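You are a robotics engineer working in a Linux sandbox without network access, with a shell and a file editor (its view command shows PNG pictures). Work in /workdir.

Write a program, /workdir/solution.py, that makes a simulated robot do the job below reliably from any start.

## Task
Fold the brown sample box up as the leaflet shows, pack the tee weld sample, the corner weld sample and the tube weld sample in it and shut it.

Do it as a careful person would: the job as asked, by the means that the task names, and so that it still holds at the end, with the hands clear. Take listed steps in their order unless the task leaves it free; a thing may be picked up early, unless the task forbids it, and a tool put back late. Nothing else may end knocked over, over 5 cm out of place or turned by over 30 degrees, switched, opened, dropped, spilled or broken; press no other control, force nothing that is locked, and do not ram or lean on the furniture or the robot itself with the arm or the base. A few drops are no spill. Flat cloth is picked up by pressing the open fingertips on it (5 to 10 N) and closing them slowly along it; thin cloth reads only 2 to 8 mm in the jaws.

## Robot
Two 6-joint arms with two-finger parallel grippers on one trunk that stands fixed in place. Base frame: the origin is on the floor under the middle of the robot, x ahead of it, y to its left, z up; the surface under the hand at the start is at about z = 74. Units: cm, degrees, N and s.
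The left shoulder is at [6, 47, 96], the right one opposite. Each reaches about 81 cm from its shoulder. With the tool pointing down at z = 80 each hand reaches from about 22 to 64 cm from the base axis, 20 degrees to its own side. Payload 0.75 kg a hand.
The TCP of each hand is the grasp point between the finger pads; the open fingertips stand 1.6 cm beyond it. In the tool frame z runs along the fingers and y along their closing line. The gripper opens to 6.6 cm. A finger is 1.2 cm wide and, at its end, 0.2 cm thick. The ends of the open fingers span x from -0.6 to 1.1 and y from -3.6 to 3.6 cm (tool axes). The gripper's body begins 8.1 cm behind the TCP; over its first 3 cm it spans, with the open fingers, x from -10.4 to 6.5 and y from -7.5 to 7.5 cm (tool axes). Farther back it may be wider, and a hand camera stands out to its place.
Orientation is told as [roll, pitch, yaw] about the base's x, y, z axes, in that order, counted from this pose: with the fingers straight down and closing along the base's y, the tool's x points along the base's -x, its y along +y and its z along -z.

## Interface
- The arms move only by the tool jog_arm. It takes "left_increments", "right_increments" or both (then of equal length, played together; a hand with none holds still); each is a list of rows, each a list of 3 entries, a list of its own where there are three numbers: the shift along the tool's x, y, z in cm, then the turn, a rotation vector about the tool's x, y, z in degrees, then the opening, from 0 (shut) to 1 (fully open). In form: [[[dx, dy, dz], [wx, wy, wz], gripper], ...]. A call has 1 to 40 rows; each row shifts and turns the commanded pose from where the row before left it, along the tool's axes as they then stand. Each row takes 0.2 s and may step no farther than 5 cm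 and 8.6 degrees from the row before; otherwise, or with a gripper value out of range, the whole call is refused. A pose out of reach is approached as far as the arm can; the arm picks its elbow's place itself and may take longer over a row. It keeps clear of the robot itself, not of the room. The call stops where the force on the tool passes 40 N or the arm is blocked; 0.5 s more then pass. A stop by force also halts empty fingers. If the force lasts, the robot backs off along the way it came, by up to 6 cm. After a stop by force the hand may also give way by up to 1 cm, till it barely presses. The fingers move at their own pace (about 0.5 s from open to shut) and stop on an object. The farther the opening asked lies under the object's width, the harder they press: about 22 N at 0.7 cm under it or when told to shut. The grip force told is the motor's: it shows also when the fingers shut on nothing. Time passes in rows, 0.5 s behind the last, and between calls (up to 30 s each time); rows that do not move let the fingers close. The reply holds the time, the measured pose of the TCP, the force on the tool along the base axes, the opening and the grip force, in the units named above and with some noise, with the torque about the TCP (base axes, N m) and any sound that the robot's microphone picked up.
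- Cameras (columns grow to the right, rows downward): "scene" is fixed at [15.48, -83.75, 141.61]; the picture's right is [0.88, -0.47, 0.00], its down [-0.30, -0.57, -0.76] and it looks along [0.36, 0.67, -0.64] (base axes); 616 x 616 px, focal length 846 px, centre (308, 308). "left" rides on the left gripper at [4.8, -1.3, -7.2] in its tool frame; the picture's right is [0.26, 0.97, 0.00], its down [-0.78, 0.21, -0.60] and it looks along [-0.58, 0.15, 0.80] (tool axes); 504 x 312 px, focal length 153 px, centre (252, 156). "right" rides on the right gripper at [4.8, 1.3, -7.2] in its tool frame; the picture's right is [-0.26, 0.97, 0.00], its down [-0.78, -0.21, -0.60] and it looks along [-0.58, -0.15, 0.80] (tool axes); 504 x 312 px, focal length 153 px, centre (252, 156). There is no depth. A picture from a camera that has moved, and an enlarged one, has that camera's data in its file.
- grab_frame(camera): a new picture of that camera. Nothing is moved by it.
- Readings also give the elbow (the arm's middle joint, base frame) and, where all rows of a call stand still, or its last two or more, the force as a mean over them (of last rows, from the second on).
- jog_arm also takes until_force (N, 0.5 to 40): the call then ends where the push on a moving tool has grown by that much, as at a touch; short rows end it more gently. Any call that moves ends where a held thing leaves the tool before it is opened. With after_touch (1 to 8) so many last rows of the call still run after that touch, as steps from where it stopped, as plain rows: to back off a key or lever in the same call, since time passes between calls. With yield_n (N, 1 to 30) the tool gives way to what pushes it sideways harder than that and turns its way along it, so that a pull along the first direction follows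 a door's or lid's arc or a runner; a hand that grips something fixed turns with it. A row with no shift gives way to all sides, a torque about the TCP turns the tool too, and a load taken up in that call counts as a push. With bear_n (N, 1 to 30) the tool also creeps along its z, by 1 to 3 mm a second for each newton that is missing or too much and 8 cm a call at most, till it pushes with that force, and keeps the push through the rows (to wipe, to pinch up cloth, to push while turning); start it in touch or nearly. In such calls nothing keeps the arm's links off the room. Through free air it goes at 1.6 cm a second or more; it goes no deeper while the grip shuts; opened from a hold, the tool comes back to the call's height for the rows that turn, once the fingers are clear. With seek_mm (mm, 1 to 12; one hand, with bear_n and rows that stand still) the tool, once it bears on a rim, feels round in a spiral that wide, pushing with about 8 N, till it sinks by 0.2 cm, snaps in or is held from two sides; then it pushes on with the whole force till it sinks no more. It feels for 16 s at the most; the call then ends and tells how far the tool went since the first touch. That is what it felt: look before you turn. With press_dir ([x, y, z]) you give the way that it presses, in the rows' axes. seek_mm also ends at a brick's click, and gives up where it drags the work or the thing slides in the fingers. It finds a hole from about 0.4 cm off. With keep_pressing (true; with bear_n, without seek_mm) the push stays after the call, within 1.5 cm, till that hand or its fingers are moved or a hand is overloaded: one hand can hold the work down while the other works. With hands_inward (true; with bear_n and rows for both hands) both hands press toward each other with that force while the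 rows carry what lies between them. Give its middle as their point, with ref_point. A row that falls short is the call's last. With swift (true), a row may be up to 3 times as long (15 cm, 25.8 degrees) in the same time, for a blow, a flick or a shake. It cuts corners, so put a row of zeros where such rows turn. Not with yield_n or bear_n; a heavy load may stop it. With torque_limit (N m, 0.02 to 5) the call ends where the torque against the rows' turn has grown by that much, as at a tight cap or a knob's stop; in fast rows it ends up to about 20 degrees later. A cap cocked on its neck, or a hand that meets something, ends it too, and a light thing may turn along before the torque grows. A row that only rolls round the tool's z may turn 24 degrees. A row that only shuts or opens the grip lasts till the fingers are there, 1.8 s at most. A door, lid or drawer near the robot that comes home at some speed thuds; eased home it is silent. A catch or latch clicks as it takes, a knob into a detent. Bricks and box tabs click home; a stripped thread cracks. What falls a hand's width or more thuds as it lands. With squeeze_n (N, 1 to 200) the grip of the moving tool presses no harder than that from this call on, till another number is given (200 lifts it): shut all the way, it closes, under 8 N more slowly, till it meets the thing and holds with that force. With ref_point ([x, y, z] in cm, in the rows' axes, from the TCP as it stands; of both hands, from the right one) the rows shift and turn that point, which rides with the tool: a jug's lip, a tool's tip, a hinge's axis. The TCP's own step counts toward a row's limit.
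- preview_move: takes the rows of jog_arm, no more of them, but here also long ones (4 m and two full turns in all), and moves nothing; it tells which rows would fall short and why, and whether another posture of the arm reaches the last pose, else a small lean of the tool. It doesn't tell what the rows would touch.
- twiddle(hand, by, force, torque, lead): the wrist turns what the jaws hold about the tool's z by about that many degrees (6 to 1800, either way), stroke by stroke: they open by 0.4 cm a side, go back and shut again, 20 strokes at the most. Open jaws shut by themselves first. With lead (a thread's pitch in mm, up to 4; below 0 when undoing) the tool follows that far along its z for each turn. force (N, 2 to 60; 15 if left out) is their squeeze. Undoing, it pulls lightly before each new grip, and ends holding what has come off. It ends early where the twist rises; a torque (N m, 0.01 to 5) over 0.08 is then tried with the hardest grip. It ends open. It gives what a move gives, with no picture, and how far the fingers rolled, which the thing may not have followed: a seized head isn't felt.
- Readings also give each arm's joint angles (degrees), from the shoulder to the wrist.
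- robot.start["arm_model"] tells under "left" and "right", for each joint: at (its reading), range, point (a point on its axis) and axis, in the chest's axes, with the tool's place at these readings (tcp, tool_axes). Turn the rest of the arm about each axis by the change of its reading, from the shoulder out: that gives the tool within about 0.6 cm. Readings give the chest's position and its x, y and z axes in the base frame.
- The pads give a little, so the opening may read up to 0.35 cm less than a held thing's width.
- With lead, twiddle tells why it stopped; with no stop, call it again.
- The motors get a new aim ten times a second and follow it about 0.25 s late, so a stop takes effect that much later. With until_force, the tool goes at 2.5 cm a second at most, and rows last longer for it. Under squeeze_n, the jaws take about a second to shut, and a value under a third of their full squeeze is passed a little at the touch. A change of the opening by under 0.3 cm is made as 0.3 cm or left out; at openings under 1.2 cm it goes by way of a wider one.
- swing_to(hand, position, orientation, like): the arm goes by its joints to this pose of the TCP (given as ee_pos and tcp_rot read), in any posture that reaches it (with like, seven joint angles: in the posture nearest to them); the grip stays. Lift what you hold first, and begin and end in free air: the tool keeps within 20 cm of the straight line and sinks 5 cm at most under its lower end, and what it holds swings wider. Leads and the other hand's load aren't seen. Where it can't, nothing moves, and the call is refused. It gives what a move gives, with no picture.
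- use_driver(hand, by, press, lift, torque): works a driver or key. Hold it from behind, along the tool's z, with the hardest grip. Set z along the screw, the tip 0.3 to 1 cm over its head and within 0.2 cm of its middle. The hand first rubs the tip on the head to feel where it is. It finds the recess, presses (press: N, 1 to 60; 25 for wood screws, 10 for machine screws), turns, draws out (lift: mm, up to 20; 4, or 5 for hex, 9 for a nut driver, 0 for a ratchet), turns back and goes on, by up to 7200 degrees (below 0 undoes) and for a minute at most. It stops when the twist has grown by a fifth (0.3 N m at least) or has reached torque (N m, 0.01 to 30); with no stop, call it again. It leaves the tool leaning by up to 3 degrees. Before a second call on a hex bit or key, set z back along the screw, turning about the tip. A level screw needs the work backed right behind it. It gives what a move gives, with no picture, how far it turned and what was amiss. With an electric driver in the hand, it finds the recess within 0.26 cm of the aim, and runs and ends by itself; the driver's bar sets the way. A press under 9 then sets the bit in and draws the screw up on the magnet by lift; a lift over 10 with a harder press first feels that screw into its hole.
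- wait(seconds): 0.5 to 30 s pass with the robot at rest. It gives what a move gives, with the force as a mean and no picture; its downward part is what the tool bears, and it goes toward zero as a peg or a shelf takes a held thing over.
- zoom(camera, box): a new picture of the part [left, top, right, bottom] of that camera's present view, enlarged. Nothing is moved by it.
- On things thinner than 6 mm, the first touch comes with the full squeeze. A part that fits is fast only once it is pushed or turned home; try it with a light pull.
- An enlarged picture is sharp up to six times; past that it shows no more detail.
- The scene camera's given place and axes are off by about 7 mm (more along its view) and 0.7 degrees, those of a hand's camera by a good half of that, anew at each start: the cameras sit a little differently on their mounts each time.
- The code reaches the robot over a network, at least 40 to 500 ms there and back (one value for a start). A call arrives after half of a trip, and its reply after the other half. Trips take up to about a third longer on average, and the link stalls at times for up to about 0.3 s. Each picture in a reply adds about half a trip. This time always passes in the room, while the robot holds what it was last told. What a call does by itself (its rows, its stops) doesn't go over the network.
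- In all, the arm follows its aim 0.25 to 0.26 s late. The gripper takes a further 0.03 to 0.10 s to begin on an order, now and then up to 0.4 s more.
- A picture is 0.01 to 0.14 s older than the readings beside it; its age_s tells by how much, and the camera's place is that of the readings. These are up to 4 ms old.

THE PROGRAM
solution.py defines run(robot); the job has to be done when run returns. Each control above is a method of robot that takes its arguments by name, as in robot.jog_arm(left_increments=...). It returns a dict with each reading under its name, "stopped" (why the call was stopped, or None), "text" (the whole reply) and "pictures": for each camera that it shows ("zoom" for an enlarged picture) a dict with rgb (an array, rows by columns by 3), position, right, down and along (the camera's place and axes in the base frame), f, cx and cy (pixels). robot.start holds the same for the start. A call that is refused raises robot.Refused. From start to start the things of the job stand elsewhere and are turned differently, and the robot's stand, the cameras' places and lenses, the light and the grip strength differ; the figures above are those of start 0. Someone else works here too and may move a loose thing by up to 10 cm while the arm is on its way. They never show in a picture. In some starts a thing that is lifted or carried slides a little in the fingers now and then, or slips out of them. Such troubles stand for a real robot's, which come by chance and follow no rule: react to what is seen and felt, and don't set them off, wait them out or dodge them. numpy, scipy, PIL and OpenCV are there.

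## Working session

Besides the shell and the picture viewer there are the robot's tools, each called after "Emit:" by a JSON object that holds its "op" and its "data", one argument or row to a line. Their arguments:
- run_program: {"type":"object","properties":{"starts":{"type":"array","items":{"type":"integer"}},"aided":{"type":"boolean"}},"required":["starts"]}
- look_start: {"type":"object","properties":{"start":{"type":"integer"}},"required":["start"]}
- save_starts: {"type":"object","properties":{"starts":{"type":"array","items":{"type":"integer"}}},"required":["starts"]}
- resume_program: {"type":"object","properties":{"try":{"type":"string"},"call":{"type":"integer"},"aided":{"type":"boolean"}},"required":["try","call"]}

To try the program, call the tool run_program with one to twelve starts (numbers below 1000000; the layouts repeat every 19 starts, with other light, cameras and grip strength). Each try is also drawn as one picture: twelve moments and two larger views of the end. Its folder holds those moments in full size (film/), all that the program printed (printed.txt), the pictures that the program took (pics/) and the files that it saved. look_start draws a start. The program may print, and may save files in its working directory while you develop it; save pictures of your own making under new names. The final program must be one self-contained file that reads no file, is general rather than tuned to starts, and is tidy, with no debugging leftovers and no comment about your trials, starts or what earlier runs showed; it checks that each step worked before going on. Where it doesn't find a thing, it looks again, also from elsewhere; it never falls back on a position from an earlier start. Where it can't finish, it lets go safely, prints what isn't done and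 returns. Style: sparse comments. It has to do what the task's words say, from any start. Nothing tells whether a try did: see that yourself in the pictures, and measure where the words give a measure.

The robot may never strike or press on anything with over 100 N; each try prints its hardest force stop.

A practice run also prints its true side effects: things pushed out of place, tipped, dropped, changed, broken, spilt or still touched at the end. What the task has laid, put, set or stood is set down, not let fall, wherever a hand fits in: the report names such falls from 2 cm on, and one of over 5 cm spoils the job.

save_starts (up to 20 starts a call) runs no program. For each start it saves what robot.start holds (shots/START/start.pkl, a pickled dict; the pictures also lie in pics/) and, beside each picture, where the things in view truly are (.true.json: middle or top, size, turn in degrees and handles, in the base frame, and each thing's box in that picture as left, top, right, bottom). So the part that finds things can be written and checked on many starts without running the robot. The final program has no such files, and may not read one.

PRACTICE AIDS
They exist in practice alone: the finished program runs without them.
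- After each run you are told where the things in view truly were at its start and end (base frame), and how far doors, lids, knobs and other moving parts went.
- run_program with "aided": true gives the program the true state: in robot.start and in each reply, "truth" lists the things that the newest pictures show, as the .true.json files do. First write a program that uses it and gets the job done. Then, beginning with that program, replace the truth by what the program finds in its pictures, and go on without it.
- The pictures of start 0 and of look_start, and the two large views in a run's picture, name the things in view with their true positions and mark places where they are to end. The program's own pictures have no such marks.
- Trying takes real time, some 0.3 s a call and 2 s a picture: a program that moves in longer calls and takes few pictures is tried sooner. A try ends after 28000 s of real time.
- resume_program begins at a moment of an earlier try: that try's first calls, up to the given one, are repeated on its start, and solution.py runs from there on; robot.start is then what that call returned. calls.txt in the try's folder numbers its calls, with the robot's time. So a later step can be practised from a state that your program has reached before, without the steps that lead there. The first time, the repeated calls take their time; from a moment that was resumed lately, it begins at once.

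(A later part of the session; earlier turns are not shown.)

```bash
cd /workdir && cat src/e_job.py
```

```text
# ---------------------------------------------------------------- moving about and looking

OTHER = {'left': 'right', 'right': 'left'}
NO_PUSH = (0, 0, 0)


def tool(facing, lean=0., towards=0.):
    """Fingers down with the hand's camera on the side `facing`, the hand then leant over `towards`; both are bearings."""
    return turn(vec(-sin(towards), cos(towards), 0) * lean) @ rz(facing + 180) @ DOWN


def lowest(R):
    """How far a corner of the shut fingertips hangs below their middle."""
    return 0.5 * abs(R[2, 0]) + 0.2 * abs(R[2, 1])


def apart(a, b):
    """The least gap between two sets of balls, over any leading axes."""
    far = (a[..., :3]**2).sum(-1)[..., None] + (b[..., :3]**2).sum(-1)[..., None, :] - 2 * a[..., :3] @ b[..., :3].swapaxes(-1, -2)
    return (np.sqrt(np.maximum(far, 0)) - a[..., 3:] - b[..., None, :, 3]).min((-1, -2), initial=99)


def in_step(free):
    """The quickest way through a table of which steps of two routes may be held at once, or None."""
    ways = {(0, 0): [(0, 0)]}
    for i, j in np.argwhere(free):
        before = [ways[k] for k in ((i - 1, j - 1), (i - 1, j), (i, j - 1)) if k in ways]
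        if before:
            ways[i, j] = min(before, key=len) + [(i, j)]
    return ways.get((free.shape[0] - 1, free.shape[1] - 1))


def any_angle(name, low, high):
    return [{name: a} for a in range(low, high + 1, 8)]


class Ways:
    """All kinds of a hand's way through waypoints (p, R, opening, push) in the box's axes, and what each kind costs."""

    def __init__(self, way, cost, *choices, check=slice(None)):
        self.way, self.kinds = way, list(product(*choices))
        self.cost = np.array([cost(*kind) for kind in self.kinds], float)
        ways = [way(*kind)[check] for kind in self.kinds]
        self.p, self.R, self.grip, self.push = (np.array([[point[i] for point in way] for way in ways], float) for i in range(4))


def tip_holds(spots, away):
    """The shut fingertips press the card on the table."""
    def way(spot, lean, towards, facing):
        R = tool(away + towards + facing, lean, away + towards)
        return [(vec(*spot, 2 * HALF_CARD + lowest(R) + z), R, 0, -force * UP) for z, force in ((5, 0), (1, 0), (0, 0), (0, 18))]

    return Ways(way, lambda spot, lean, towards, facing: 0.005 * lean - 0.3 * cos(facing),
                spots, (12, 26, 40), range(-90, 91, 30), range(0, 360, 45), check=slice(-1, None))


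def watch_way(side, distance, facing, lean):
    return [(MIDDLE + bearing(side) * distance + UP * 16, tool(side + facing, lean, side), 1, NO_PUSH)]


WATCHES = Ways(watch_way, lambda side, distance, facing, lean: distance / 16 - lean / 60 + 0.3 * (facing == 0),
               range(0, 360, 30), (15, 22, 29, 38), (0, 70, -70), (0, 18))


class Bench:
    def __init__(self, robot):
        self.robot, self.rig, self.rng = robot, Rig(robot), np.random.default_rng(0)
        self.box = self.anchor = self.holding = self.scene = None
        self.leaflet, self.table, self.sightings, self.surveyed = np.zeros((0, 4)), None, [], []
        self.samples, self.doubts, self.locked, self.whim = {}, [], [], 0

    def inland(self, points):
        """How far points lie within the table's edges."""
        return -(points[..., :2] @ self.table[:, :2].T + self.table[:, 2]).max(-1)

    def room(self, bodies):
        """Clearance of an arm from the table, the robot's stand and the leaflet."""
        x, _, z, radius = np.moveaxis(bodies[..., 6:, :], -1, 0)
        stand = (np.hypot(np.maximum(x - 17.5, 0), np.maximum(z - 83.5, 0)) - radius).min((-1, -2))
        return np.min([stand, (z - radius)[..., 0, :].min(-1) - TABLE, apart(bodies[..., 0, :, :], self.leaflet)], 0)

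    def card_balls(self, box=None, above=-1):
        points = (box or self.box).spots() if self.box else np.zeros((0, 3))
        return np.c_[points, np.full(len(points), 0.3)][points[:, 2] > TABLE + above]

    def postures(self, hand, ways):
        """The kinds of a way that a hand can take, the arm's balls along each, and the margin that each leaves."""
        arm, B = self.rig[hand], self.box.axes
        q = arm.solve(self.box.world(ways.p), B @ ways.R)
        ease = arm.ease(q).min(1) * (np.abs(np.diff(q, axis=1)) < 120).all((1, 2))
        kinds = np.flatnonzero(ease > 0)
        bodies = arm.bodies(q[kinds], ways.grip[kinds], ways.push[kinds] @ B.T)
        margins = np.minimum(ease[kinds] / 4, self.room(bodies).min(1))
        return kinds[margins > 0], bodies[margins > 0], margins[margins > 0]

    def share(self, ways, holds=None, touching=False):
        """The margin, the working hand, the kind of its way and that of the other hand's hold, at their best; or None."""
        best, choice = -np.inf, None
        for hand in HANDS:
            kinds, swept, margins = self.postures(hand, ways)
            costs = ways.cost[kinds] - 0.1 * np.minimum(margins, 6) + self.whim * self.rng.random(len(kinds))
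            margins, spots, rooms, prices = np.minimum(margins, 3), [0], np.array([3]), 0
            if holds and len(kinds):
                spots, held, rooms = self.postures(OTHER[hand], holds)
                held, prices = held[:, -1], holds.cost[spots] + self.whim * self.rng.random(len(spots))
                if not touching:
                    rooms = np.min([rooms, apart(held[:, 0], self.card_balls(above=1)) + 1.5, apart(held[:, 0], self.card_balls(above=6)) + 0.7], 0)
                if self.holding and self.holding[0] != hand:
                    p, R = self.holding[1][-1][:2]
                    prices = prices - ((length(holds.p[spots, -1] - p) < 0.01) & (np.abs(holds.R[spots, -1] - R).max((1, 2)) < 0.01))
            for i in np.argsort(costs - margins)[:10 * bool(len(spots))]:
                least = np.minimum(rooms, margins[i])
                if holds and (least - prices).max() - costs[i] > best:
                    least = np.minimum(least, apart(held, np.concatenate(swept[i], 1)).min(1))
                scores = np.where(least > 0, least - prices - costs[i], -np.inf)
                k = scores.argmax()
                if scores[k] > best:
                    best, choice = scores[k], (least[k], hand, ways.kinds[kinds[i]], holds and holds.kinds[spots[k]])
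        return choice

    def route(self, arm, p, R, rise, back):
        """Joint angles along a way that goes up and out to the arm's own side, across by the joints, and back down."""
        def leg(p, R, near):
            top = vec(*p[:2], max(p[2], TABLE + rise))
            return [arm.ik(point, R, near) for point in [p] + [top] * int(top[2] > p[2]) + [top + vec(0, arm.side * back, 0)] * (back > 0)]

        knots = leg(*arm.goal, arm.q + arm.offset) + leg(p, R, arm.solve(p, R))[::-1]
        if any(q is None for q in knots):
            return None
        route = knots[:1]
        for a, b in zip(knots, knots[1:]):
            P, Q = arm.fk(np.linspace(a, b, 5))
            n = max(length(np.diff(P, axis=0)).max(), length(turn_of(Q[:-1].swapaxes(1, 2) @ Q[1:])).max() / 3.5)
            route += list(np.linspace(a, b, int(np.ceil(n)) + 1)[1:])
        return np.array(route)

    def routes(self, hand, goal, card):
        """A hand's routes that keep clear of the room and the card, with the arm's balls along them."""
        arm, found = self.rig[hand], []
        if goal is None:
            return [([None], arm.bodies(arm.q + arm.offset, arm.grip, arm.push)[None])]
        for back in (0, 7, 15):
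            clear = []
            for rise in (0, 7, 10, 14, 19, 25):
                route = self.route(arm, *goal[:2], rise, back) if len(clear) < 2 else None
                if route is not None:
                    balls = arm.bodies(route, max(arm.grip, goal[2]))
                    gaps = np.c_[self.room(balls) - 1, apart(balls[:, 0], card) - 1, balls[:, 0, 0, 2] - TABLE - 5]
                    if (gaps > np.minimum(np.minimum(gaps[0], gaps[-1]), 0.5) - 0.4).all():
                        clear.append((route, balls))
            found += clear
        return found

    def travel(self, **goals):
        """Takes hands through free air to (p, R, opening), given in the base frame."""
        card, best = self.card_balls(), None
        pairs = product(*[self.routes(h, goals.get(h), card) for h in HANDS])
        for (left, a), (right, b) in sorted(pairs, key=lambda pair: max(len(route) for route, _ in pair)):
            if best is None or max(len(left), len(right)) < len(best):
                gaps = apart(a[:, None], b).min(-1)
                steps = in_step(gaps > min(2.5, gaps[0, 0] - 0.3, gaps[-1, -1] - 0.3))
                if steps and (best is None or len(steps) < len(best)):
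                    best = [{'left': left[i], 'right': right[j]} for i, j in steps]
        if best is None:
            raise Trouble('there is no free way for the hands')
        self.rig.play({h: [(*self.rig[h].fk(step[h]), goals[h][2], np.zeros(3)) for step in best[1:] or best] for h in goals}, free=True, swift=True)

    def aside(self, hand):
        side = self.rig[hand].side
        return vec(28, 32 * side, TABLE + 20), tool(80 * side), 1

    def reach(self, **goals):
        """Like travel, but where no way is free the hands draw back first."""
        try:
            self.travel(**goals)
        except Trouble as trouble:
            if 'free way' not in str(trouble):
                raise
            self.travel(**{h: self.aside(h) for h in goals})
            self.travel(**goals)

    def hover(self, **goals):
        self.reach(**{h: (self.box.world(p), self.box.axes @ R, grip) for h, (p, R, grip, *_) in goals.items()})

    def go(self, step=1.5, spin=6., free=False, rest=0, gently=False, **ways):
        """Moves hands through waypoints (p, R, opening, push) given in the box's axes; None keeps a value."""
        B = self.box.axes
        maps = (self.box.world, lambda R: B @ R, float, lambda f: B @ vec(*f))
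        ways = {h: [[None if v is None else f(v) for v, f in zip(point, maps)] for point in (way if isinstance(way, list) else [way])]
                for h, way in ways.items()}
        self.rig.move(ways, step, spin, free, rest, gently=gently)
        if self.anchor:  # the card goes along with the fingertip that holds it down
            hand, before = self.anchor
            self.anchor = (hand, self.rig[hand].pose()[0])
            self.box = Box(self.box.place + (self.anchor[1] - before) * [1, 1, 0], self.box.angles)

    def tip(self, hand):
        return self.box.local(self.rig[hand].pose()[0])

    def view(self, camera):
        arm = self.rig.arms.get(camera)
        view = View(self.robot.grab_frame(camera=camera)['pictures'][camera], arm)
        view.eye, view.axes = view.pose(arm.mount, arm.offset) if arm else self.scene or view.given
        return view

    def relook(self):
        """Finds the box afresh, with those angles that the step in hand has left in doubt. Gives how far off it was."""
        views, expected = [self.view(camera) for camera in (*HANDS, 'scene')], self.box
        doubted = {name for options in self.doubts for option in options for name in option}
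        for wide in (False, True):
            box = search_box(views, expected) if wide else expected
            for reaches in ((14, 8), (6, 3, 2)):
                for options in self.doubts:
                    box = likeliest(views, [box] + [box.bent(option) for option in options])
                loose = {k: 8 if k in doubted else 2 for k in CREASES if (box.angles[k] or k in doubted) and k not in self.locked}
                box, matched, missed = place_box(views, box, loose, reaches=reaches)
            looked(self, views, box, matched, missed, wide)
            if matched > 50 and missed < 0.4 * matched:
                self.box, self.doubts = box, []
                return box.off(expected.place)
        raise Trouble('the box is not to be seen as it should be')

    def let_go(self):
        if self.holding:
            hand, hold = self.holding
            shift = (self.tip(hand) - hold[-1][0]) * [1, 1, 0]
            self.anchor = self.holding = None
            self.go(**{hand: [(p + shift, *rest) for p, *rest in hold[-2::-1]]})

    def set_up(self, ways, holds=WATCHES):
        """Shares out a step, brings one hand to its start and the other to hold or watch, and looks again."""
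        choice = self.share(ways, holds)
        if not choice:
            raise Trouble('the hands cannot get at the box')
        _, hand, kind, grip = choice
        note('share', choice)
        other, start, hold = OTHER[hand], ways.way(*kind)[0], holds.way(*grip)
        if self.holding and self.holding[0] == other and all(map(np.allclose, self.holding[1][-1], hold[-1])):
            try:
                self.hover(**{hand: start})
            except Trouble:
                self.let_go()
        else:
            self.let_go()
        if not self.holding:
            self.hover(**{hand: start, other: hold[0]})
        if self.relook() > 2:
            raise Trouble('the box has moved')
        if len(hold) > 1 and not self.holding:
            self.go(**{other: hold[1]}, free=True)
            self.anchor, self.holding = (other, self.rig[other].pose()[0]), (other, hold)
            self.go(**{other: hold[2:]}, step=0.5)
        return hand, *kind

    def withdraw(self):
        """Eases off, lets go of whatever the jaws hold and takes the hands up and away."""
        self.anchor = self.holding = self.rig.carrying = None
        for h, arm in self.rig.arms.items():
            p, R = arm.pose()
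            if p[2] < TABLE + 15:
                grip = min(1, arm.gap / SPAN + 0.3) if arm.grip < 0.1 and arm.gap > 0.12 else arm.grip
                try:
                    self.rig.move({h: [(p, R, None, np.zeros(3)), (None, None, grip), (), (p - 3 * R[:, 2],), (p - 3 * R[:, 2] + 4 * UP,)]})
                except Trouble:
                    continue
        self.travel(**{h: self.aside(h) for h in HANDS})

    def insist(self, what, step, done, bring=None, tries=4):
        """Repeats a step until it has worked, looking afresh after any trouble."""
        for attempt in range(tries):
            if not self.doubts and done():
                break
            self.whim = 0.4 * attempt
            try:
                if self.doubts:
                    self.relook()
                if bring:
                    bring(1.5 if attempt else 3)
                if not done():
                    note('STEP', what, attempt)
                    step()
            except Trouble as trouble:
                note('TROUBLE', what, trouble)
                snap(self)
                self.doubts = self.doubts or [[]]
                try:
                    self.withdraw()
                    self.relook()
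                except Trouble as trouble:
                    note('TROUBLE in recovery', trouble)
                    continue
        self.whim = 0
        if self.doubts or not done():
            raise Trouble('could not ' + what)


class Surveyor(Bench):
    def sight(self, view, box):
        """Corrects a view's pose by the flat blank. Gives how surely, or None if the blank isn't where it should be."""
        pose = (view.eye, view.axes)
        _, cover, matched, missed = place_camera(view, box)
        if matched > 50 and missed < 0.12 * matched:
            return cover
        view.eye, view.axes = pose

    def find_blank(self, views):
        best = (100, None)
        for box in blank_guesses(views):
            score = 0
            for view in views:
                pose = (view.eye, view.axes)
                _, _, matched, missed = place_camera(view, box)
                view.eye, view.axes = pose
                score += max(matched - 2 * missed, 0)
            best = max(best, (score, box), key=lambda b: b[0])
        return best[1]

    def find_things(self):
        """Finds the flat blank and the leaflet, from other places too if need be."""
        views = [View(self.robot.start['pictures'][camera], self.rig.arms.get(camera)) for camera in ('scene', *HANDS)]
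        for x, y, facing in ((28, 32, 80), (28, 14, 0), (30, 36, 150), (28, 32, 80)):
            self.box = self.find_blank(views)
            if self.box:
                for view in views:
                    self.sight(view, self.box)
                self.leaflet = find_leaflet(views)
                if len(self.leaflet):
                    return
            self.travel(**{h: (vec(x, y * arm.side, TABLE + 27), tool(facing * arm.side), 1) for h, arm in self.rig.arms.items()})
            views = [self.view(camera) for camera in ('scene', *HANDS)]
        if not self.box:
            raise Trouble('could not find the blank')

    def outlooks(self, hand, count):
        """Postures from which a hand's camera sees much of the blank, unlike each other and in a short round."""
        arm, draw = self.rig[hand], partial(self.rng.uniform, size=1500)
        R = np.array(list(map(tool, draw(-110, 110) + 90 * arm.side, draw(0, 35), draw(0, 360))))
        p = self.box.world(MIDDLE) + np.outer(draw(8, 18), UP) + rz(90 * arm.side + draw(-70, 70))[..., 0] * draw(0, 28)[:, None]
        q = arm.solve(p, R)
        fit = np.flatnonzero((arm.ease(q) > 10) & (self.room(arm.bodies(np.nan_to_num(q), 1)) > 3))
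        if len(fit) < count:
            raise Trouble('the %s hand cannot look at the blank' % hand)
        rim = self.box.world(np.concatenate([panel.corners for panel in PANELS.values()]))
        d = (rim - (p + R @ arm.camera[0])[:, None]) @ R @ arm.camera[1]
        u, v = np.moveaxis(d[..., :2] / np.maximum(d[..., 2:], 0.1), -1, 0)
        seen = (np.abs(u) < 1.55) & (v > -0.97) & ((v < -0.3) | (np.abs(u) < 0.3) & (v < 0.5))
        fit = sorted(fit, key=lambda i: -(seen[i] / np.maximum(length(d[i]), 22)).sum())[:max(len(fit) // 4, count)]
        chosen = fit[:1]
        while len(chosen) < count:
            chosen.append(max(fit, key=lambda i: length((q[chosen] - q[i]) * [2, 2, 2, 1, 1, 0.5]).min()))
        chosen.sort(key=lambda i: q[i, 5] * np.sign(q[chosen, 5].mean() - arm.q[5]))
        return [(p[i], R[i], 1) for i in chosen]

    def survey(self, count):
        """Looks at the flat blank from several sides, which also tells how the arms and cameras truly sit."""
        before, sightings = self.view('scene'), []
        for h in HANDS:
            for i, goal in enumerate(self.outlooks(h, count)):
                self.reach(**{h: goal}, **({} if i else {OTHER[h]: self.aside(OTHER[h])}))
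                view = self.view(h)
                sightings.append((view, self.sight(view, self.box), len(self.surveyed)))
        self.travel(**{h: self.aside(h) for h in HANDS})
        after = self.view('scene')
        changed = (before.kind * after.kind < 0).sum() / max(after.card.sum(), 1)
        sightings = [s for s in sightings if s[1] is not None]
        note('survey', len(sightings), changed)
        if changed > 0.02 or any(sum(s[0].arm.name == h for s in sightings) < count / 2 for h in HANDS):
            return None
        self.sightings += sightings
        self.surveyed = calibrate(self.rig.arms, self.sightings, self.surveyed + [self.box])
        self.box, views = self.surveyed[-1], [view for view, _, _ in sightings]
        for arm in self.rig.arms.values():
            arm.goal = arm.pose()
        for view in views:
            view.eye, view.axes = view.pose(view.arm.mount, view.arm.offset)
        place_camera(after, self.box, 1.2, 1.2)
        self.scene = (after.eye, after.axes)
        return views + [after] + [self.view(h) for h in HANDS]

    def take_stock(self, count):
        for _ in range(3):
            views = self.survey(count)
            if views:
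                return views
            self.box = self.find_blank([self.view(camera) for camera in ('scene', *HANDS)]) or self.box
        raise Trouble('could not get a steady look at the blank')

    def spot_samples(self, views, near=None):
        """Notes the samples that the views show on the table, or near a place."""
        allowed = (self.inland(GRID) > 0) & (length(GRID[..., :2]) < 80) & (length(GRID[..., None, :2] - self.leaflet[::2, :2]).min(-1) > 5)
        found = find_samples(views, self.box, allowed & (near is None or length(GRID[..., :2] - near[:2]) < 16))
        for name, place in found.items():
            for other, old in list(self.samples.items()):
                if other not in found and length(old[:2] - place[:2]) < 2.5:
                    self.samples[other] = self.samples.get(name)
            self.samples = {k: v for k, v in self.samples.items() if v is not None}
        self.samples.update(found)
        spotted(self, views, found)
        return found
```

```bash
cd /workdir && cat src/f_fold.py src/i_all.py
```

```text
# ---------------------------------------------------------------- the tray

SIDES = (1, -1)
FLIPS = (1, -1)
TILTS = (0, 10, -10, 20, -20)
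EARS = [(name, s) for s in (-1, 1) for name in ('back ear', 'front ear')]
WALLS = {name: 88 for name in [('side', 1), ('side', -1), *EARS]}
TRAY = {name: 90 for name in ('front', 'top', 'inner', ('side', 1), ('side', -1), ('front ear', 1), ('front ear', -1))}


def resistance(width, angle, radius):
    """The force, at this radius, that bends a fresh crease of this width to the angle."""
    return 0.0165 * width * min(angle, 9 + 0.4 * angle) / radius


class Plane:
    """The upright plane across a crease: u runs outward from the crease, z up."""

    def __init__(self, origin, outward, flip, tilt):
        self.origin, self.outward, self.out, self.flip, self.tilt = vec(*origin, 0), outward, bearing(outward), flip, tilt
        self.floor = 0.11 + 0.5 * abs(sin(tilt))

    def __repr__(self): return 'Plane%s' % ((self.origin[0], self.flip, self.tilt),)  # debug
    def vector(self, u, z):
        return self.out * u + UP * z

    def finger(self, u, z, lean=8, gap=SPAN, push=(0, 0), outer=True):
        """The waypoint that puts the outer (or inner) fingertip at (u, z), the jaws closing in this plane."""
        R = tool(self.outward + 90 * self.flip, lean, self.outward) @ ry(self.tilt * self.flip)
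        p = self.origin + self.vector(u, z) + self.vector(-cos(lean), sin(lean)) * gap / 2 * (1 if outer else -1)
        return p, R, gap / SPAN, self.vector(*push)

    def outer(self, box, arm):
        """Where the outer fingertip is, as (u, z)."""
        p, R = arm.pose()
        tips = box.local([p + R[:, 1] * arm.gap / 2, p - R[:, 1] * arm.gap / 2]) - self.origin
        return vec(*max((tip @ self.out, tip[2]) for tip in tips))

    def under_edge(self, reach, steps):
        """The outer finger leads a panel's edge up: per step the angle, how far the tip reaches below the edge, and the push."""
        return [self.finger(reach + 0.5, z) for z in (5, self.floor)] + [
            self.finger(reach * cos(a) + 0.15 * sin(a) - 0.14 * below, self.floor + reach * sin(a) - below, push=(-force, 0)) for a, below, force in steps]

    def on_face(self, radius, angle, force=0):
        c, s = cos(angle), sin(angle)
        return self.finger(radius * c - 0.15 * s, self.floor + radius * s + 0.15 * c, push=(-force * s, force * c))


def plane_ways(way, origins, outward, tilts=TILTS, check=slice(None, None, 2)):
    planes = [Plane(origin, outward, flip, tilt) for origin, flip, tilt in product(origins, FLIPS, tilts)]
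    return Ways(way, lambda plane: abs(plane.tilt) / 25, planes, check=check)


class Folder(Surveyor):
    def pick_edge(self, hand, plane, reach, angle, force):
        """Lifts a flat panel by friction on its cut edge, so that it stays off the table when let go. Gives the table's height."""
        arm, start = self.rig[hand], reach + 0.4
        self.go(**{hand: plane.finger(start, 1.3)}, free=True)
        for depth in (0.5, 0.9):
            self.go(**{hand: plane.finger(start, plane.floor - depth)}, step=0.5)
            table = plane.outer(self.box, arm)[1]
            if table > plane.floor - depth + 0.25:
                break
        self.go(**{hand: plane.finger(start - 0.6, table - 0.65, 8, SPAN - 1.2, (-force, 0))}, rest=2)
        note('table', table, depth, 'edge', plane.outer(self.box, arm))
        self.go(**{hand: plane.finger(start - 0.65, table + 0.6, 8, SPAN - 1.2, (-force, 0))}, step=0.11, gently=True)
        way = []
        for a in np.linspace(20, angle, 3):
            inward = reach * (1 - cos(a)) + a / 150
            way.append(plane.finger(start - 0.6 - inward, table + reach * sin(a), 8, SPAN - 1.2 - 2 * min(inward, 1.2), (-force * cos(a), 0)))
        self.go(**{hand: way}, step=0.6)
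        peek(self, 'lifted')
        self.go(**{hand: [plane.finger(reach * cos(0.7 * angle) + 0.3, reach * sin(0.8 * angle)), plane.finger(reach + 0.6, 1.5)]}, step=0.8)
        return table

    def side_way(self, plane):
        steps = ((7, 0.5, 2), (14, 0.7, 3), (22, 0.85, 3), (32, 1, 3), (45, 1.2, 2.8), (60, 1.2, 2.2), (75, 1.1, 2))
        return plane.under_edge(HEIGHT, steps) + [plane.on_face(2.9, a, force) for a, force in ((90, 2), (105, 2), (120, 2), (135, 2.5), (150, 4))]

    def side_plan(self, s):
        return plane_ways(self.side_way, [(s * SIDE_X, 0)], 90 - 90 * s, check=slice(1, None, 3)), tip_holds([(-3 * s, 0), (-6 * s, 0)], 90 + 90 * s)

    def fold_side(self, s):
        """Folds a side well past upright and holds it there a while, so that it springs back to upright."""
        hand, plane = self.set_up(*self.side_plan(s))
        name, way, peak = ('side', s), self.side_way(plane), 150
        self.doubts = [[{name: a, ('front ear', s): -20 * (a > 70), ('back ear', s): -20 * (a > 70)} for a in range(0, 121, 8)]]
        table = self.pick_edge(hand, plane, HEIGHT, 42, 5 + 2 * self.whim) if self.box.angles[name] < 14 else 0
        self.go(**{hand: way[1]}, step=0.6)
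        self.go(**{hand: way[2:]}, step=0.5)
        for force in (6, 8, 10, 12, 14, 14, 14):
            u, z = plane.outer(self.box, self.rig[hand])
            angle = np.degrees(np.arctan2(z - table - HALF_CARD, u)) % 360
            if angle > peak - 2:
                break
            self.go(**{hand: plane.on_face(2.9, peak, force)}, rest=3)
        peek(self, 'peak', angle, force)
        self.go(**{hand: plane.on_face(2.9, peak, 3)})
        self.rig.wait(15)
        self.go(**{hand: [plane.on_face(3, a) for a in (130, 110, 90)] + [plane.finger(2, z) for z in (3.5, 7)]})
        self.box = self.box.bent(self.doubts[0][11])
        self.relook()

    def ear_way(self, name, flip, tilt):
        """The jaws take the corner between side and ear, turn with it and squeeze it flat."""
        way, radius, s, t = [], 2.7, name[1], PANELS[name].away[1]
        for a in (min(self.box.angles[name], 0) - 30, -20, 0, 25, 50, 75, 100, 120, 140, 158, 172):
            along, face = vec(-s * sin(a), t * cos(a), 0), vec(s * cos(a), t * sin(a), 0)
            on_ear = radius * along + np.interp(a, (0, 90, 172), (0.6, 0.5, 0.15)) * face
            on_side = vec(s * np.interp(a, (0, 60, 120, 172), (1.8, 1.3, 0.5, 0.15)), -t * radius, 0)
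            across = on_ear - on_side
            towards = np.degrees(np.arctan2(-across[0] * s * t, across[1] * s * t))
            push = -face * resistance(3.4, max(a, 0), radius) * (a < 110)
            way.append((vec(s * SIDE_X, t * EAR_Y, 2.1) + (on_ear + on_side) / 2, tool(towards + 90 - 90 * flip, tilt, towards),
                        min(1, length(across) / SPAN), push))
        return [(way[0][0] + UP * 4, *way[0][1:])] + way

    def ear_plan(self, name):
        s = name[1]
        return (Ways(partial(self.ear_way, name), lambda flip, tilt: (15 - tilt) / 20, FLIPS, (15, 8, 0), check=slice(1, None, 2)),
                tip_holds([(-6 * s, 0), (-6 * s, -9), (-6 * s, 12)], 90 + 90 * s))

    def fold_ear(self, name):
        hand, *kind = self.set_up(*self.ear_plan(name))
        way = self.ear_way(name, *kind)
        self.doubts = [any_angle(name, -32, 112)]
        self.go(**{hand: way[1]}, free=True)
        self.go(**{hand: way[2:]}, step=0.6, rest=2)
        peek(self, 'flat')
        back = [(p, R, grip, NO_PUSH) for p, R, grip, _ in way[-3:-8:-1]]
        self.go(**{hand: back + [(back[-1][0] + UP * 4,)]}, step=1.2)
        self.box = self.box.bent({name: 90})
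        self.relook()

    def right_way(self, s, facing, lean, towards):
        R = tool(facing, lean, 90 - 90 * s + towards)
        return [(vec(s * (SIDE_X + u), 0, z), R, 0, vec(-s * force, 0, 0)) for u, z, force in ((3, 6, 0), (3, 3, 0), (0, 3, 1), (2.5, 3, 0), (2.5, 7, 0))]

    def right_sides(self):
        """Pushes both sides upright at once."""
        plan = [Ways(partial(self.right_way, s), lambda facing, lean, towards: (lean == 15) * 0.3 - abs(sin(facing)) * 0.3,
                     range(0, 360, 45), (15, 30), (-45, 0, 45), check=slice(1, 3)) for s in SIDES]
        choice = self.share(*plan, touching=True)
        if not choice:
            raise Trouble('the hands cannot get at both sides')
        ways = {h: ways.way(*kind) for h, ways, kind in zip((choice[1], OTHER[choice[1]]), plan, choice[2:])}
        self.let_go()
        self.hover(**{h: way[0] for h, way in ways.items()})
        self.relook()
        self.go(**{h: way[1] for h, way in ways.items()}, free=True)
        self.go(**{h: way[2:] for h, way in ways.items()}, step=0.6)
        self.doubts = [any_angle(('side', s), 70, 102) for s in SIDES]
        self.relook()

    def raise_way(self, plane):
        steps = ((5, 0.7, 1.5), (12, 1, 2), (22, 1.2, 2), (32, 1.4, 2), (45, 1.6, 2), (60, 1.8, 1.8), (75, 2, 1.8), (90, 2.2, 2))
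        return plane.under_edge(INNER_END - WALL_Y, steps) + [plane.finger(-1, 5.9, push=(-2.5, 0))]

    def front_plan(self, way):
        return (plane_ways(way, [(-2, -WALL_Y), (2, -WALL_Y)], -90, check=slice(1, None, 3)),
                tip_holds([(-2, 4), (2, 4), (-5, 3), (5, 3)], 90))

    def raise_front(self):
        hand, plane = self.set_up(*self.front_plan(self.raise_way))
        way, self.doubts = self.raise_way(plane), [any_angle('front', 0, 80), any_angle('top', 0, 40), any_angle('inner', 0, 24)]
        if self.box.angles['front'] < 7:
            self.pick_edge(hand, plane, INNER_END - WALL_Y, 48, 4 + 2 * self.whim)
        self.go(**{hand: way[1]}, step=0.8)
        self.go(**{hand: way[2:]}, step=0.6)
        peek(self, 'peak')
        self.go(**{hand: [plane.finger(3, 6), plane.finger(8, 6), plane.finger(8, 10)]})
        self.box = self.box.bent({'front': 44, 'top': 4, 'inner': 3})
        self.relook()

    def roll_way(self, plane):
        """One finger leads the inner wall over; the other stands behind the front wall and keeps it just short of upright."""
        f, t, i = (self.box.angles[k] for k in ('front', 'top', 'inner'))
        way = []
        for front, top, inner, at, lean, slack, push in (
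                (f - 10, t, i, 2.7, 32, 1.5, (0, 0)), (70, max(t, 8), max(i, 4), 2.7, 32, 1.5, (-0.7, 0)),
                (90, max(t, 25), max(i, 10), 2.8, 30, 1.5, (-1.5, -0.5)), (91, max(t, 45), max(i, 10), 2.9, 30, 1.2, (-1.2, -1)),
                (89, 60, max(i, 10), 2.7, 28, 1.5, (-0.5, -2.5)), (85, 74, max(i, 10), 2.5, 25, 1.2, (0.5, -3.5)),
                (85, 88, max(i, 14), 2.3, 18, 1, (0.5, -4)), (86, 90, max(i, 30), 2.5, 10, 0.8, (0.5, -4)),
                (87, 90, 48, 2.9, 2, 0.7, (0.5, -4)), (88, 90, 55, 3.4, -4, 0.5, (0.5, -3))):
            a = front + top + inner
            u, z = (HEIGHT * bearing(front) + 0.68 * bearing(front + top) + at * bearing(a) + HALF_CARD * bearing(a - 90))[:2]
            gap = (HALF_CARD - u * sin(front) + z * cos(front)) / sin(front + lean) + slack + (4.2 - z) * max(cos(front + lean), 0)
            way.append(plane.finger(u, z + HALF_CARD, lean, np.clip(gap, 0, SPAN), push, outer=False))
        return ([(way[0][0] + vec(0, -1.5, z), *way[0][1:]) for z in (5, 0)] + way
                + [plane.finger(-2.85, 0.5 + plane.floor, -4, 3.6, (0, -3), outer=False), plane.finger(-0.85, 0.7 + plane.floor, -4, 0.9, (-1.5, 0), outer=False)])

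    def roll_front(self):
        """Rolls the front wall over the ears, pinches it and presses the tabs into their slots."""
        hand, plane = self.set_up(*self.front_plan(self.roll_way))
        way = self.roll_way(plane)
        self.doubts = [[{'front': f, 'top': t, 'inner': i} for f, t, i in product(range(35, 96, 12), range(0, 91, 15), range(0, 91, 15))]]
        self.go(**{hand: way[1:3]}, free=True)
        self.go(**{hand: way[3:8]}, step=0.5, spin=4)
        peek(self, 'over')
        self.go(**{hand: way[8:-1]}, step=0.5, spin=4)
        for _ in range(3):
            high = self.tip(hand)[2] - way[-2][0][2]
            peek(self, 'down', high)
            if high < 0.25:
                break
            self.go(**{hand: (self.box.local(self.rig[hand].goal[0]) - UP * min(high, 0.6),)}, step=0.3)
        self.rig.heard = ''
        self.go(**{hand: [way[-1], (None, None, 0)]}, step=0.15, rest=1)
        peek(self, 'closed', self.rig[hand].gap)
        for force in (20, 28, 30, 30):
            if self.rig.heard.count('click') < 2:
                self.go(**{hand: (None, None, None, (0, 0, -force))}, rest=5)
        p = self.tip(hand)
        self.go(**{hand: [(p, None, None, NO_PUSH), (None, None, 0.5), (p + UP * 7,)]})
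        if 'click' in self.rig.heard:
            self.box, self.locked, self.doubts = self.box.bent(TRAY), list(TRAY), []
        else:
            self.rig.wait(8)
        self.relook()

    def drag_way(self, place, hand, spot, facing):
        """A fingertip, pressed on the card, goes along with it to a place."""
        R = self.box.axes.T @ tool(facing, 20, 110 * self.rig[hand].side)
        points = [self.box.local(self.box.towards(place, t).world(spot + UP * (2 * HALF_CARD + lowest(R)))) for t in np.linspace(0, 1, 7)]
        return [(p, R, 0, 2.5 * d / max(length(d), 0.01) - 6 * UP) for p, d in zip(points, np.gradient(points, axis=0))]

    def stroke(self, place):
        """The fingertips' ways for one drag to a place: with both hands or, if the blank need not turn, with one. Or None."""
        flat, best = not any(a > 10 for a in self.box.angles.values()), (0, None)
        pairs = [{'left': MIDDLE + 7.5 * bearing(a), 'right': MIDDLE - 7.5 * bearing(a)} for a in (range(0, 360, 15) if flat else (90, 270))]
        for spots in pairs + [{h: MIDDLE} for h in HANDS if abs(wrap(place[2] - self.box.place[2])) < 1]:
            ways, balls, least = {}, [], 3
            for h, spot in spots.items():
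                options = Ways(partial(self.drag_way, place, h, spot), abs, (0, 60, -60, 120, -120))
                kinds, bodies, margins = self.postures(h, options)
                if not len(kinds):
                    break
                i = (np.minimum(margins, 3) - options.cost[kinds] / 200).argmax()
                ways[h], least = options.way(*options.kinds[kinds[i]]), min(least, margins[i])
                balls.append(bodies[i])
            else:
                gap = apart(*balls).min() if len(balls) > 1 else 0.5
                best = max(best, (min(least, gap) + 0.01 * gap, ways), key=lambda b: b[0])
        return best[1]

    def drag_stops(self, place):
        """The places by which the blank gets to a place without touching the leaflet: straight, or turning where there is room."""
        def leeway(box):
            return min(apart(self.card_balls(box), self.leaflet), 2 * self.inland(box.world(MIDDLE)) - 12)

        best, goal = (np.inf, None), Box(place, self.box.angles)
        least, ends = min(leeway(self.box), leeway(goal), 2) - 0.3, [box.world(MIDDLE) for box in (self.box, goal)]
        for shift in sorted(product(range(-9, 10, 3), range(-9, 10, 3), [0]), key=length):
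            middle = ends[1] + shift
            turning = [centred(middle, box.place[2]).bent(box.angles) for box in (self.box, goal)]
            for boxes in ([self.box, goal], [self.box, *turning, goal])[length(ends[1] - ends[0]) > 10:]:
                if all(leeway(a.towards(b.place, t)) > least for a, b in zip(boxes, boxes[1:]) for t in np.linspace(0, 1, 13)):
                    return [b.place for a, b in zip(boxes, boxes[1:]) if a.off(b.place) > 1]
        raise Trouble('there is no room to turn the blank')

    def drag(self, place):
        """One stroke of the blank's way to a place."""
        stop = (self.drag_stops(place) or [place])[0]
        turn_left = abs(wrap(stop[2] - self.box.place[2]))
        for parts in np.ceil(turn_left / 65 + 0.01) + np.arange(3):
            stop_now = self.box.towards(stop, 1 / parts).place
            ways = self.stroke(stop_now)
            if ways:
                break
        else:
            raise Trouble('the hands cannot drag the blank')
        note('drag', list(ways), stop_now)
        self.let_go()
        self.hover(**{h: (ways[h][0][0] + UP * 6, *ways[h][0][1:]) if h in ways else self.local_aside(h) for h in HANDS})
        if self.relook() > 2:
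            raise Trouble('the blank has moved')
        self.go(**{h: (way[0][0] + UP,) for h, way in ways.items()}, free=True)
        self.go(**{h: [way[0][:3], (None, None, None, -6 * UP)] for h, way in ways.items()}, step=0.5)
        self.go(**ways, step=0.9)
        for _ in range(2):
            misses = {h: (self.box.world(way[-1][0]) - self.rig[h].pose()[0]) * [1, 1, 0] for h, way in ways.items()}
            if max(map(length, misses.values())) > 0.5:
                self.rig.move({h: [(self.rig[h].goal[0] + miss,)] for h, miss in misses.items()}, step=0.8)
        self.go(**{h: [(self.tip(h) + UP * z, None, None, -force * UP) for z, force in ((0, 6), (1, 0), (8, 0))] for h in ways})
        self.box = Box(stop_now, self.box.angles)
        self.relook()

    def local_aside(self, hand):
        p, R, grip = self.aside(hand)
        return self.box.local(p), self.box.axes.T @ R, grip


# ---------------------------------------------------------------- the whole job

class Job(Packer):
    def choose_place(self, angles, liked, feet, plans):
        """The place nearest to the liked one (or its mirror image) where the table bears the feet and the hands can do the steps."""
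        now, best = self.box, (-np.inf, None)
        self.box = Box(now.place, angles)
        plans = [plan() for plan in plans]
        changes = np.array(list(product(np.arange(-12, 12.1, 1.5), np.arange(-18, 18.1, 1.5), range(-24, 25, 6))))
        costs = length(changes / (7, 7, 20))
        places = liked + changes
        for cost, place in sorted(zip(np.r_[costs, costs + 1], np.r_[places, places * (1, -1, -1) + (0, 0, 180)]), key=lambda c: c[0]):
            if 2 - cost <= best[0]:
                break
            self.box = Box(place, angles)
            if self.inland(self.box.world(feet)).min() > 0 and apart(self.card_balls(), self.leaflet) > 1:
                margin = 2
                for i, plan in enumerate(plans):
                    margin = min(margin, (self.share(*plan) or [-np.inf])[0])
                    if margin - cost <= best[0]:
                        plans.insert(0, plans.pop(i))
                        break
                else:
                    best = (margin - cost, place, margin)
        self.box = now
        note('place', best)
        if best[1] is None:
            raise Trouble('there is no room to fold the box')
        return best[1]

    def plan_places(self):
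        """Where the tray is folded, the back wall raised, the wings folded and the box packed and shut."""
        edges = [(s * 14.6, y, 0) for s in SIDES for y in (-1, 1)] + [(s * 3, -15.6, 0) for s in SIDES]
        base = [(s * 6, y, 0) for s in SIDES for y in (-3.5, 20)]
        folding = self.choose_place({**WALLS, 'front': 44, **dict.fromkeys(EARS, -20)}, vec(41.5, 1, -36), edges, [
            *[partial(self.side_plan, s) for s in SIDES], *[partial(self.ear_plan, name) for name in EARS],
            *[partial(self.front_plan, way) for way in (self.raise_way, self.roll_way)]])
        rearing = self.choose_place({**WALLS, **TRAY}, vec(38, 1, -36), base, [self.tilt_plan])
        bending = self.choose_place({**WALLS, **TRAY, 'back': 42}, vec(34, -6, -36), base,
                                    [partial(plan, name) for plan in (self.bend_plan, self.crease_plan) for name in LEAVES])
        shutting = self.choose_place({**WALLS, **TRAY, 'back': 40, 'flap': 60, **dict.fromkeys(LEAVES[:2], 95)}, vec(35, -1, -33),
                                     np.multiply(base, (1, 1.6, 1))[::2], [self.shut_plan])
        return folding, rearing, bending, shutting

    def bring(self, place, within):
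        """Drags or carries the box to a place, unless it is near enough."""
        for _ in range(8):
            if self.box.off(place) < within:
                return
            (self.carry if self.locked else self.drag)(place)
            within = max(within, 1.5)
        raise Trouble('the box does not come to its place')

    def clear_the_way(self, places):
        stops = [self.box.place, *self.drag_stops(places[0]), *places]
        swept = np.concatenate([Box(a).towards(b, t).bent(TRAY if i >= len(stops) - 4 else {}).spots()[::2]
                                for i, (a, b) in enumerate(zip(stops, stops[1:])) for t in np.linspace(0, 1, 9)])
        for name in SAMPLES:
            self.insist('put the %s sample aside' % name, partial(self.park, name, swept), lambda: not self.in_the_way(name, swept), tries=6)

    def reached(self, name, angle):
        return lambda: self.box.angles[name] > angle

    def fold_tray(self, place):
        bring = partial(self.bring, place)
        for s in SIDES:
            self.insist('fold a side up', partial(self.fold_side, s), self.reached(('side', s), 76), bring)
        save(self, 'sides')
        for name in EARS:
            self.insist('fold an ear in', partial(self.fold_ear, name), self.reached(name, 62), bring)
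        save(self, 'ears')
        self.insist('raise the front wall', self.raise_front, self.reached('front', 28), bring)
        save(self, 'raised')
        self.insist('lock the front wall', self.lock_front, lambda: self.locked, bring)

    def lock_front(self):
        if self.whim or min(self.box.angles['side', s] for s in SIDES) < 82:
            self.right_sides()
        self.roll_front()

    def fold_leaf(self, name):
        (self.bend if self.box.angles[name] < 24 else self.crease)(name)

    def fold_lid(self, rearing, bending):
        self.insist('raise the back wall', self.raise_back, lambda: self.box.angles['back'] + self.box.angles['base'] > 30, partial(self.bring, rearing))
        save(self, 'back')
        for least in ((24, 24, 24), (86, 86, 50)):
            for name, angle in zip(LEAVES, least):
                self.insist('fold the wings and the flap', partial(self.fold_leaf, name), self.reached(name, angle),
                            partial(self.bring, bending) if self.box.angles['base'] < 10 else None)
            save(self, 'leaves%d' % angle)

    def prepare(self):
        self.find_things()
        views = self.take_stock(4)
        self.table = table_sides(views)
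        self.spot_samples(views)
        self.places = self.plan_places()
        save(self, 'survey')
        self.clear_the_way(self.places)
        self.insist('bring the blank within reach', partial(self.bring, self.places[0], 1.5), lambda: self.box.off(self.places[0]) < 2)
        self.take_stock(4)
        save(self, 'placed')

    def finish(self, place):
        self.insist('bring the box within reach', partial(self.bring, place, 0), lambda: self.box.off(place) < 2 and self.box.angles['base'] < 10)
        save(self, 'carried')
        for name in SAMPLES:
            self.insist('pack the %s sample' % name, partial(self.pack, name), partial(self.packed, name), tries=7)
        save(self, 'packed')
        self.insist('shut the lid', self.shut, lambda: min(self.box.angles['back'], self.box.angles['lid']) > 78, tries=2)
        self.withdraw()

    def work(self):
        self.prepare()
        self.fold_tray(self.places[0])
        save(self, 'tray')
        self.fold_lid(*self.places[1:3])
        self.finish(self.places[3])
```

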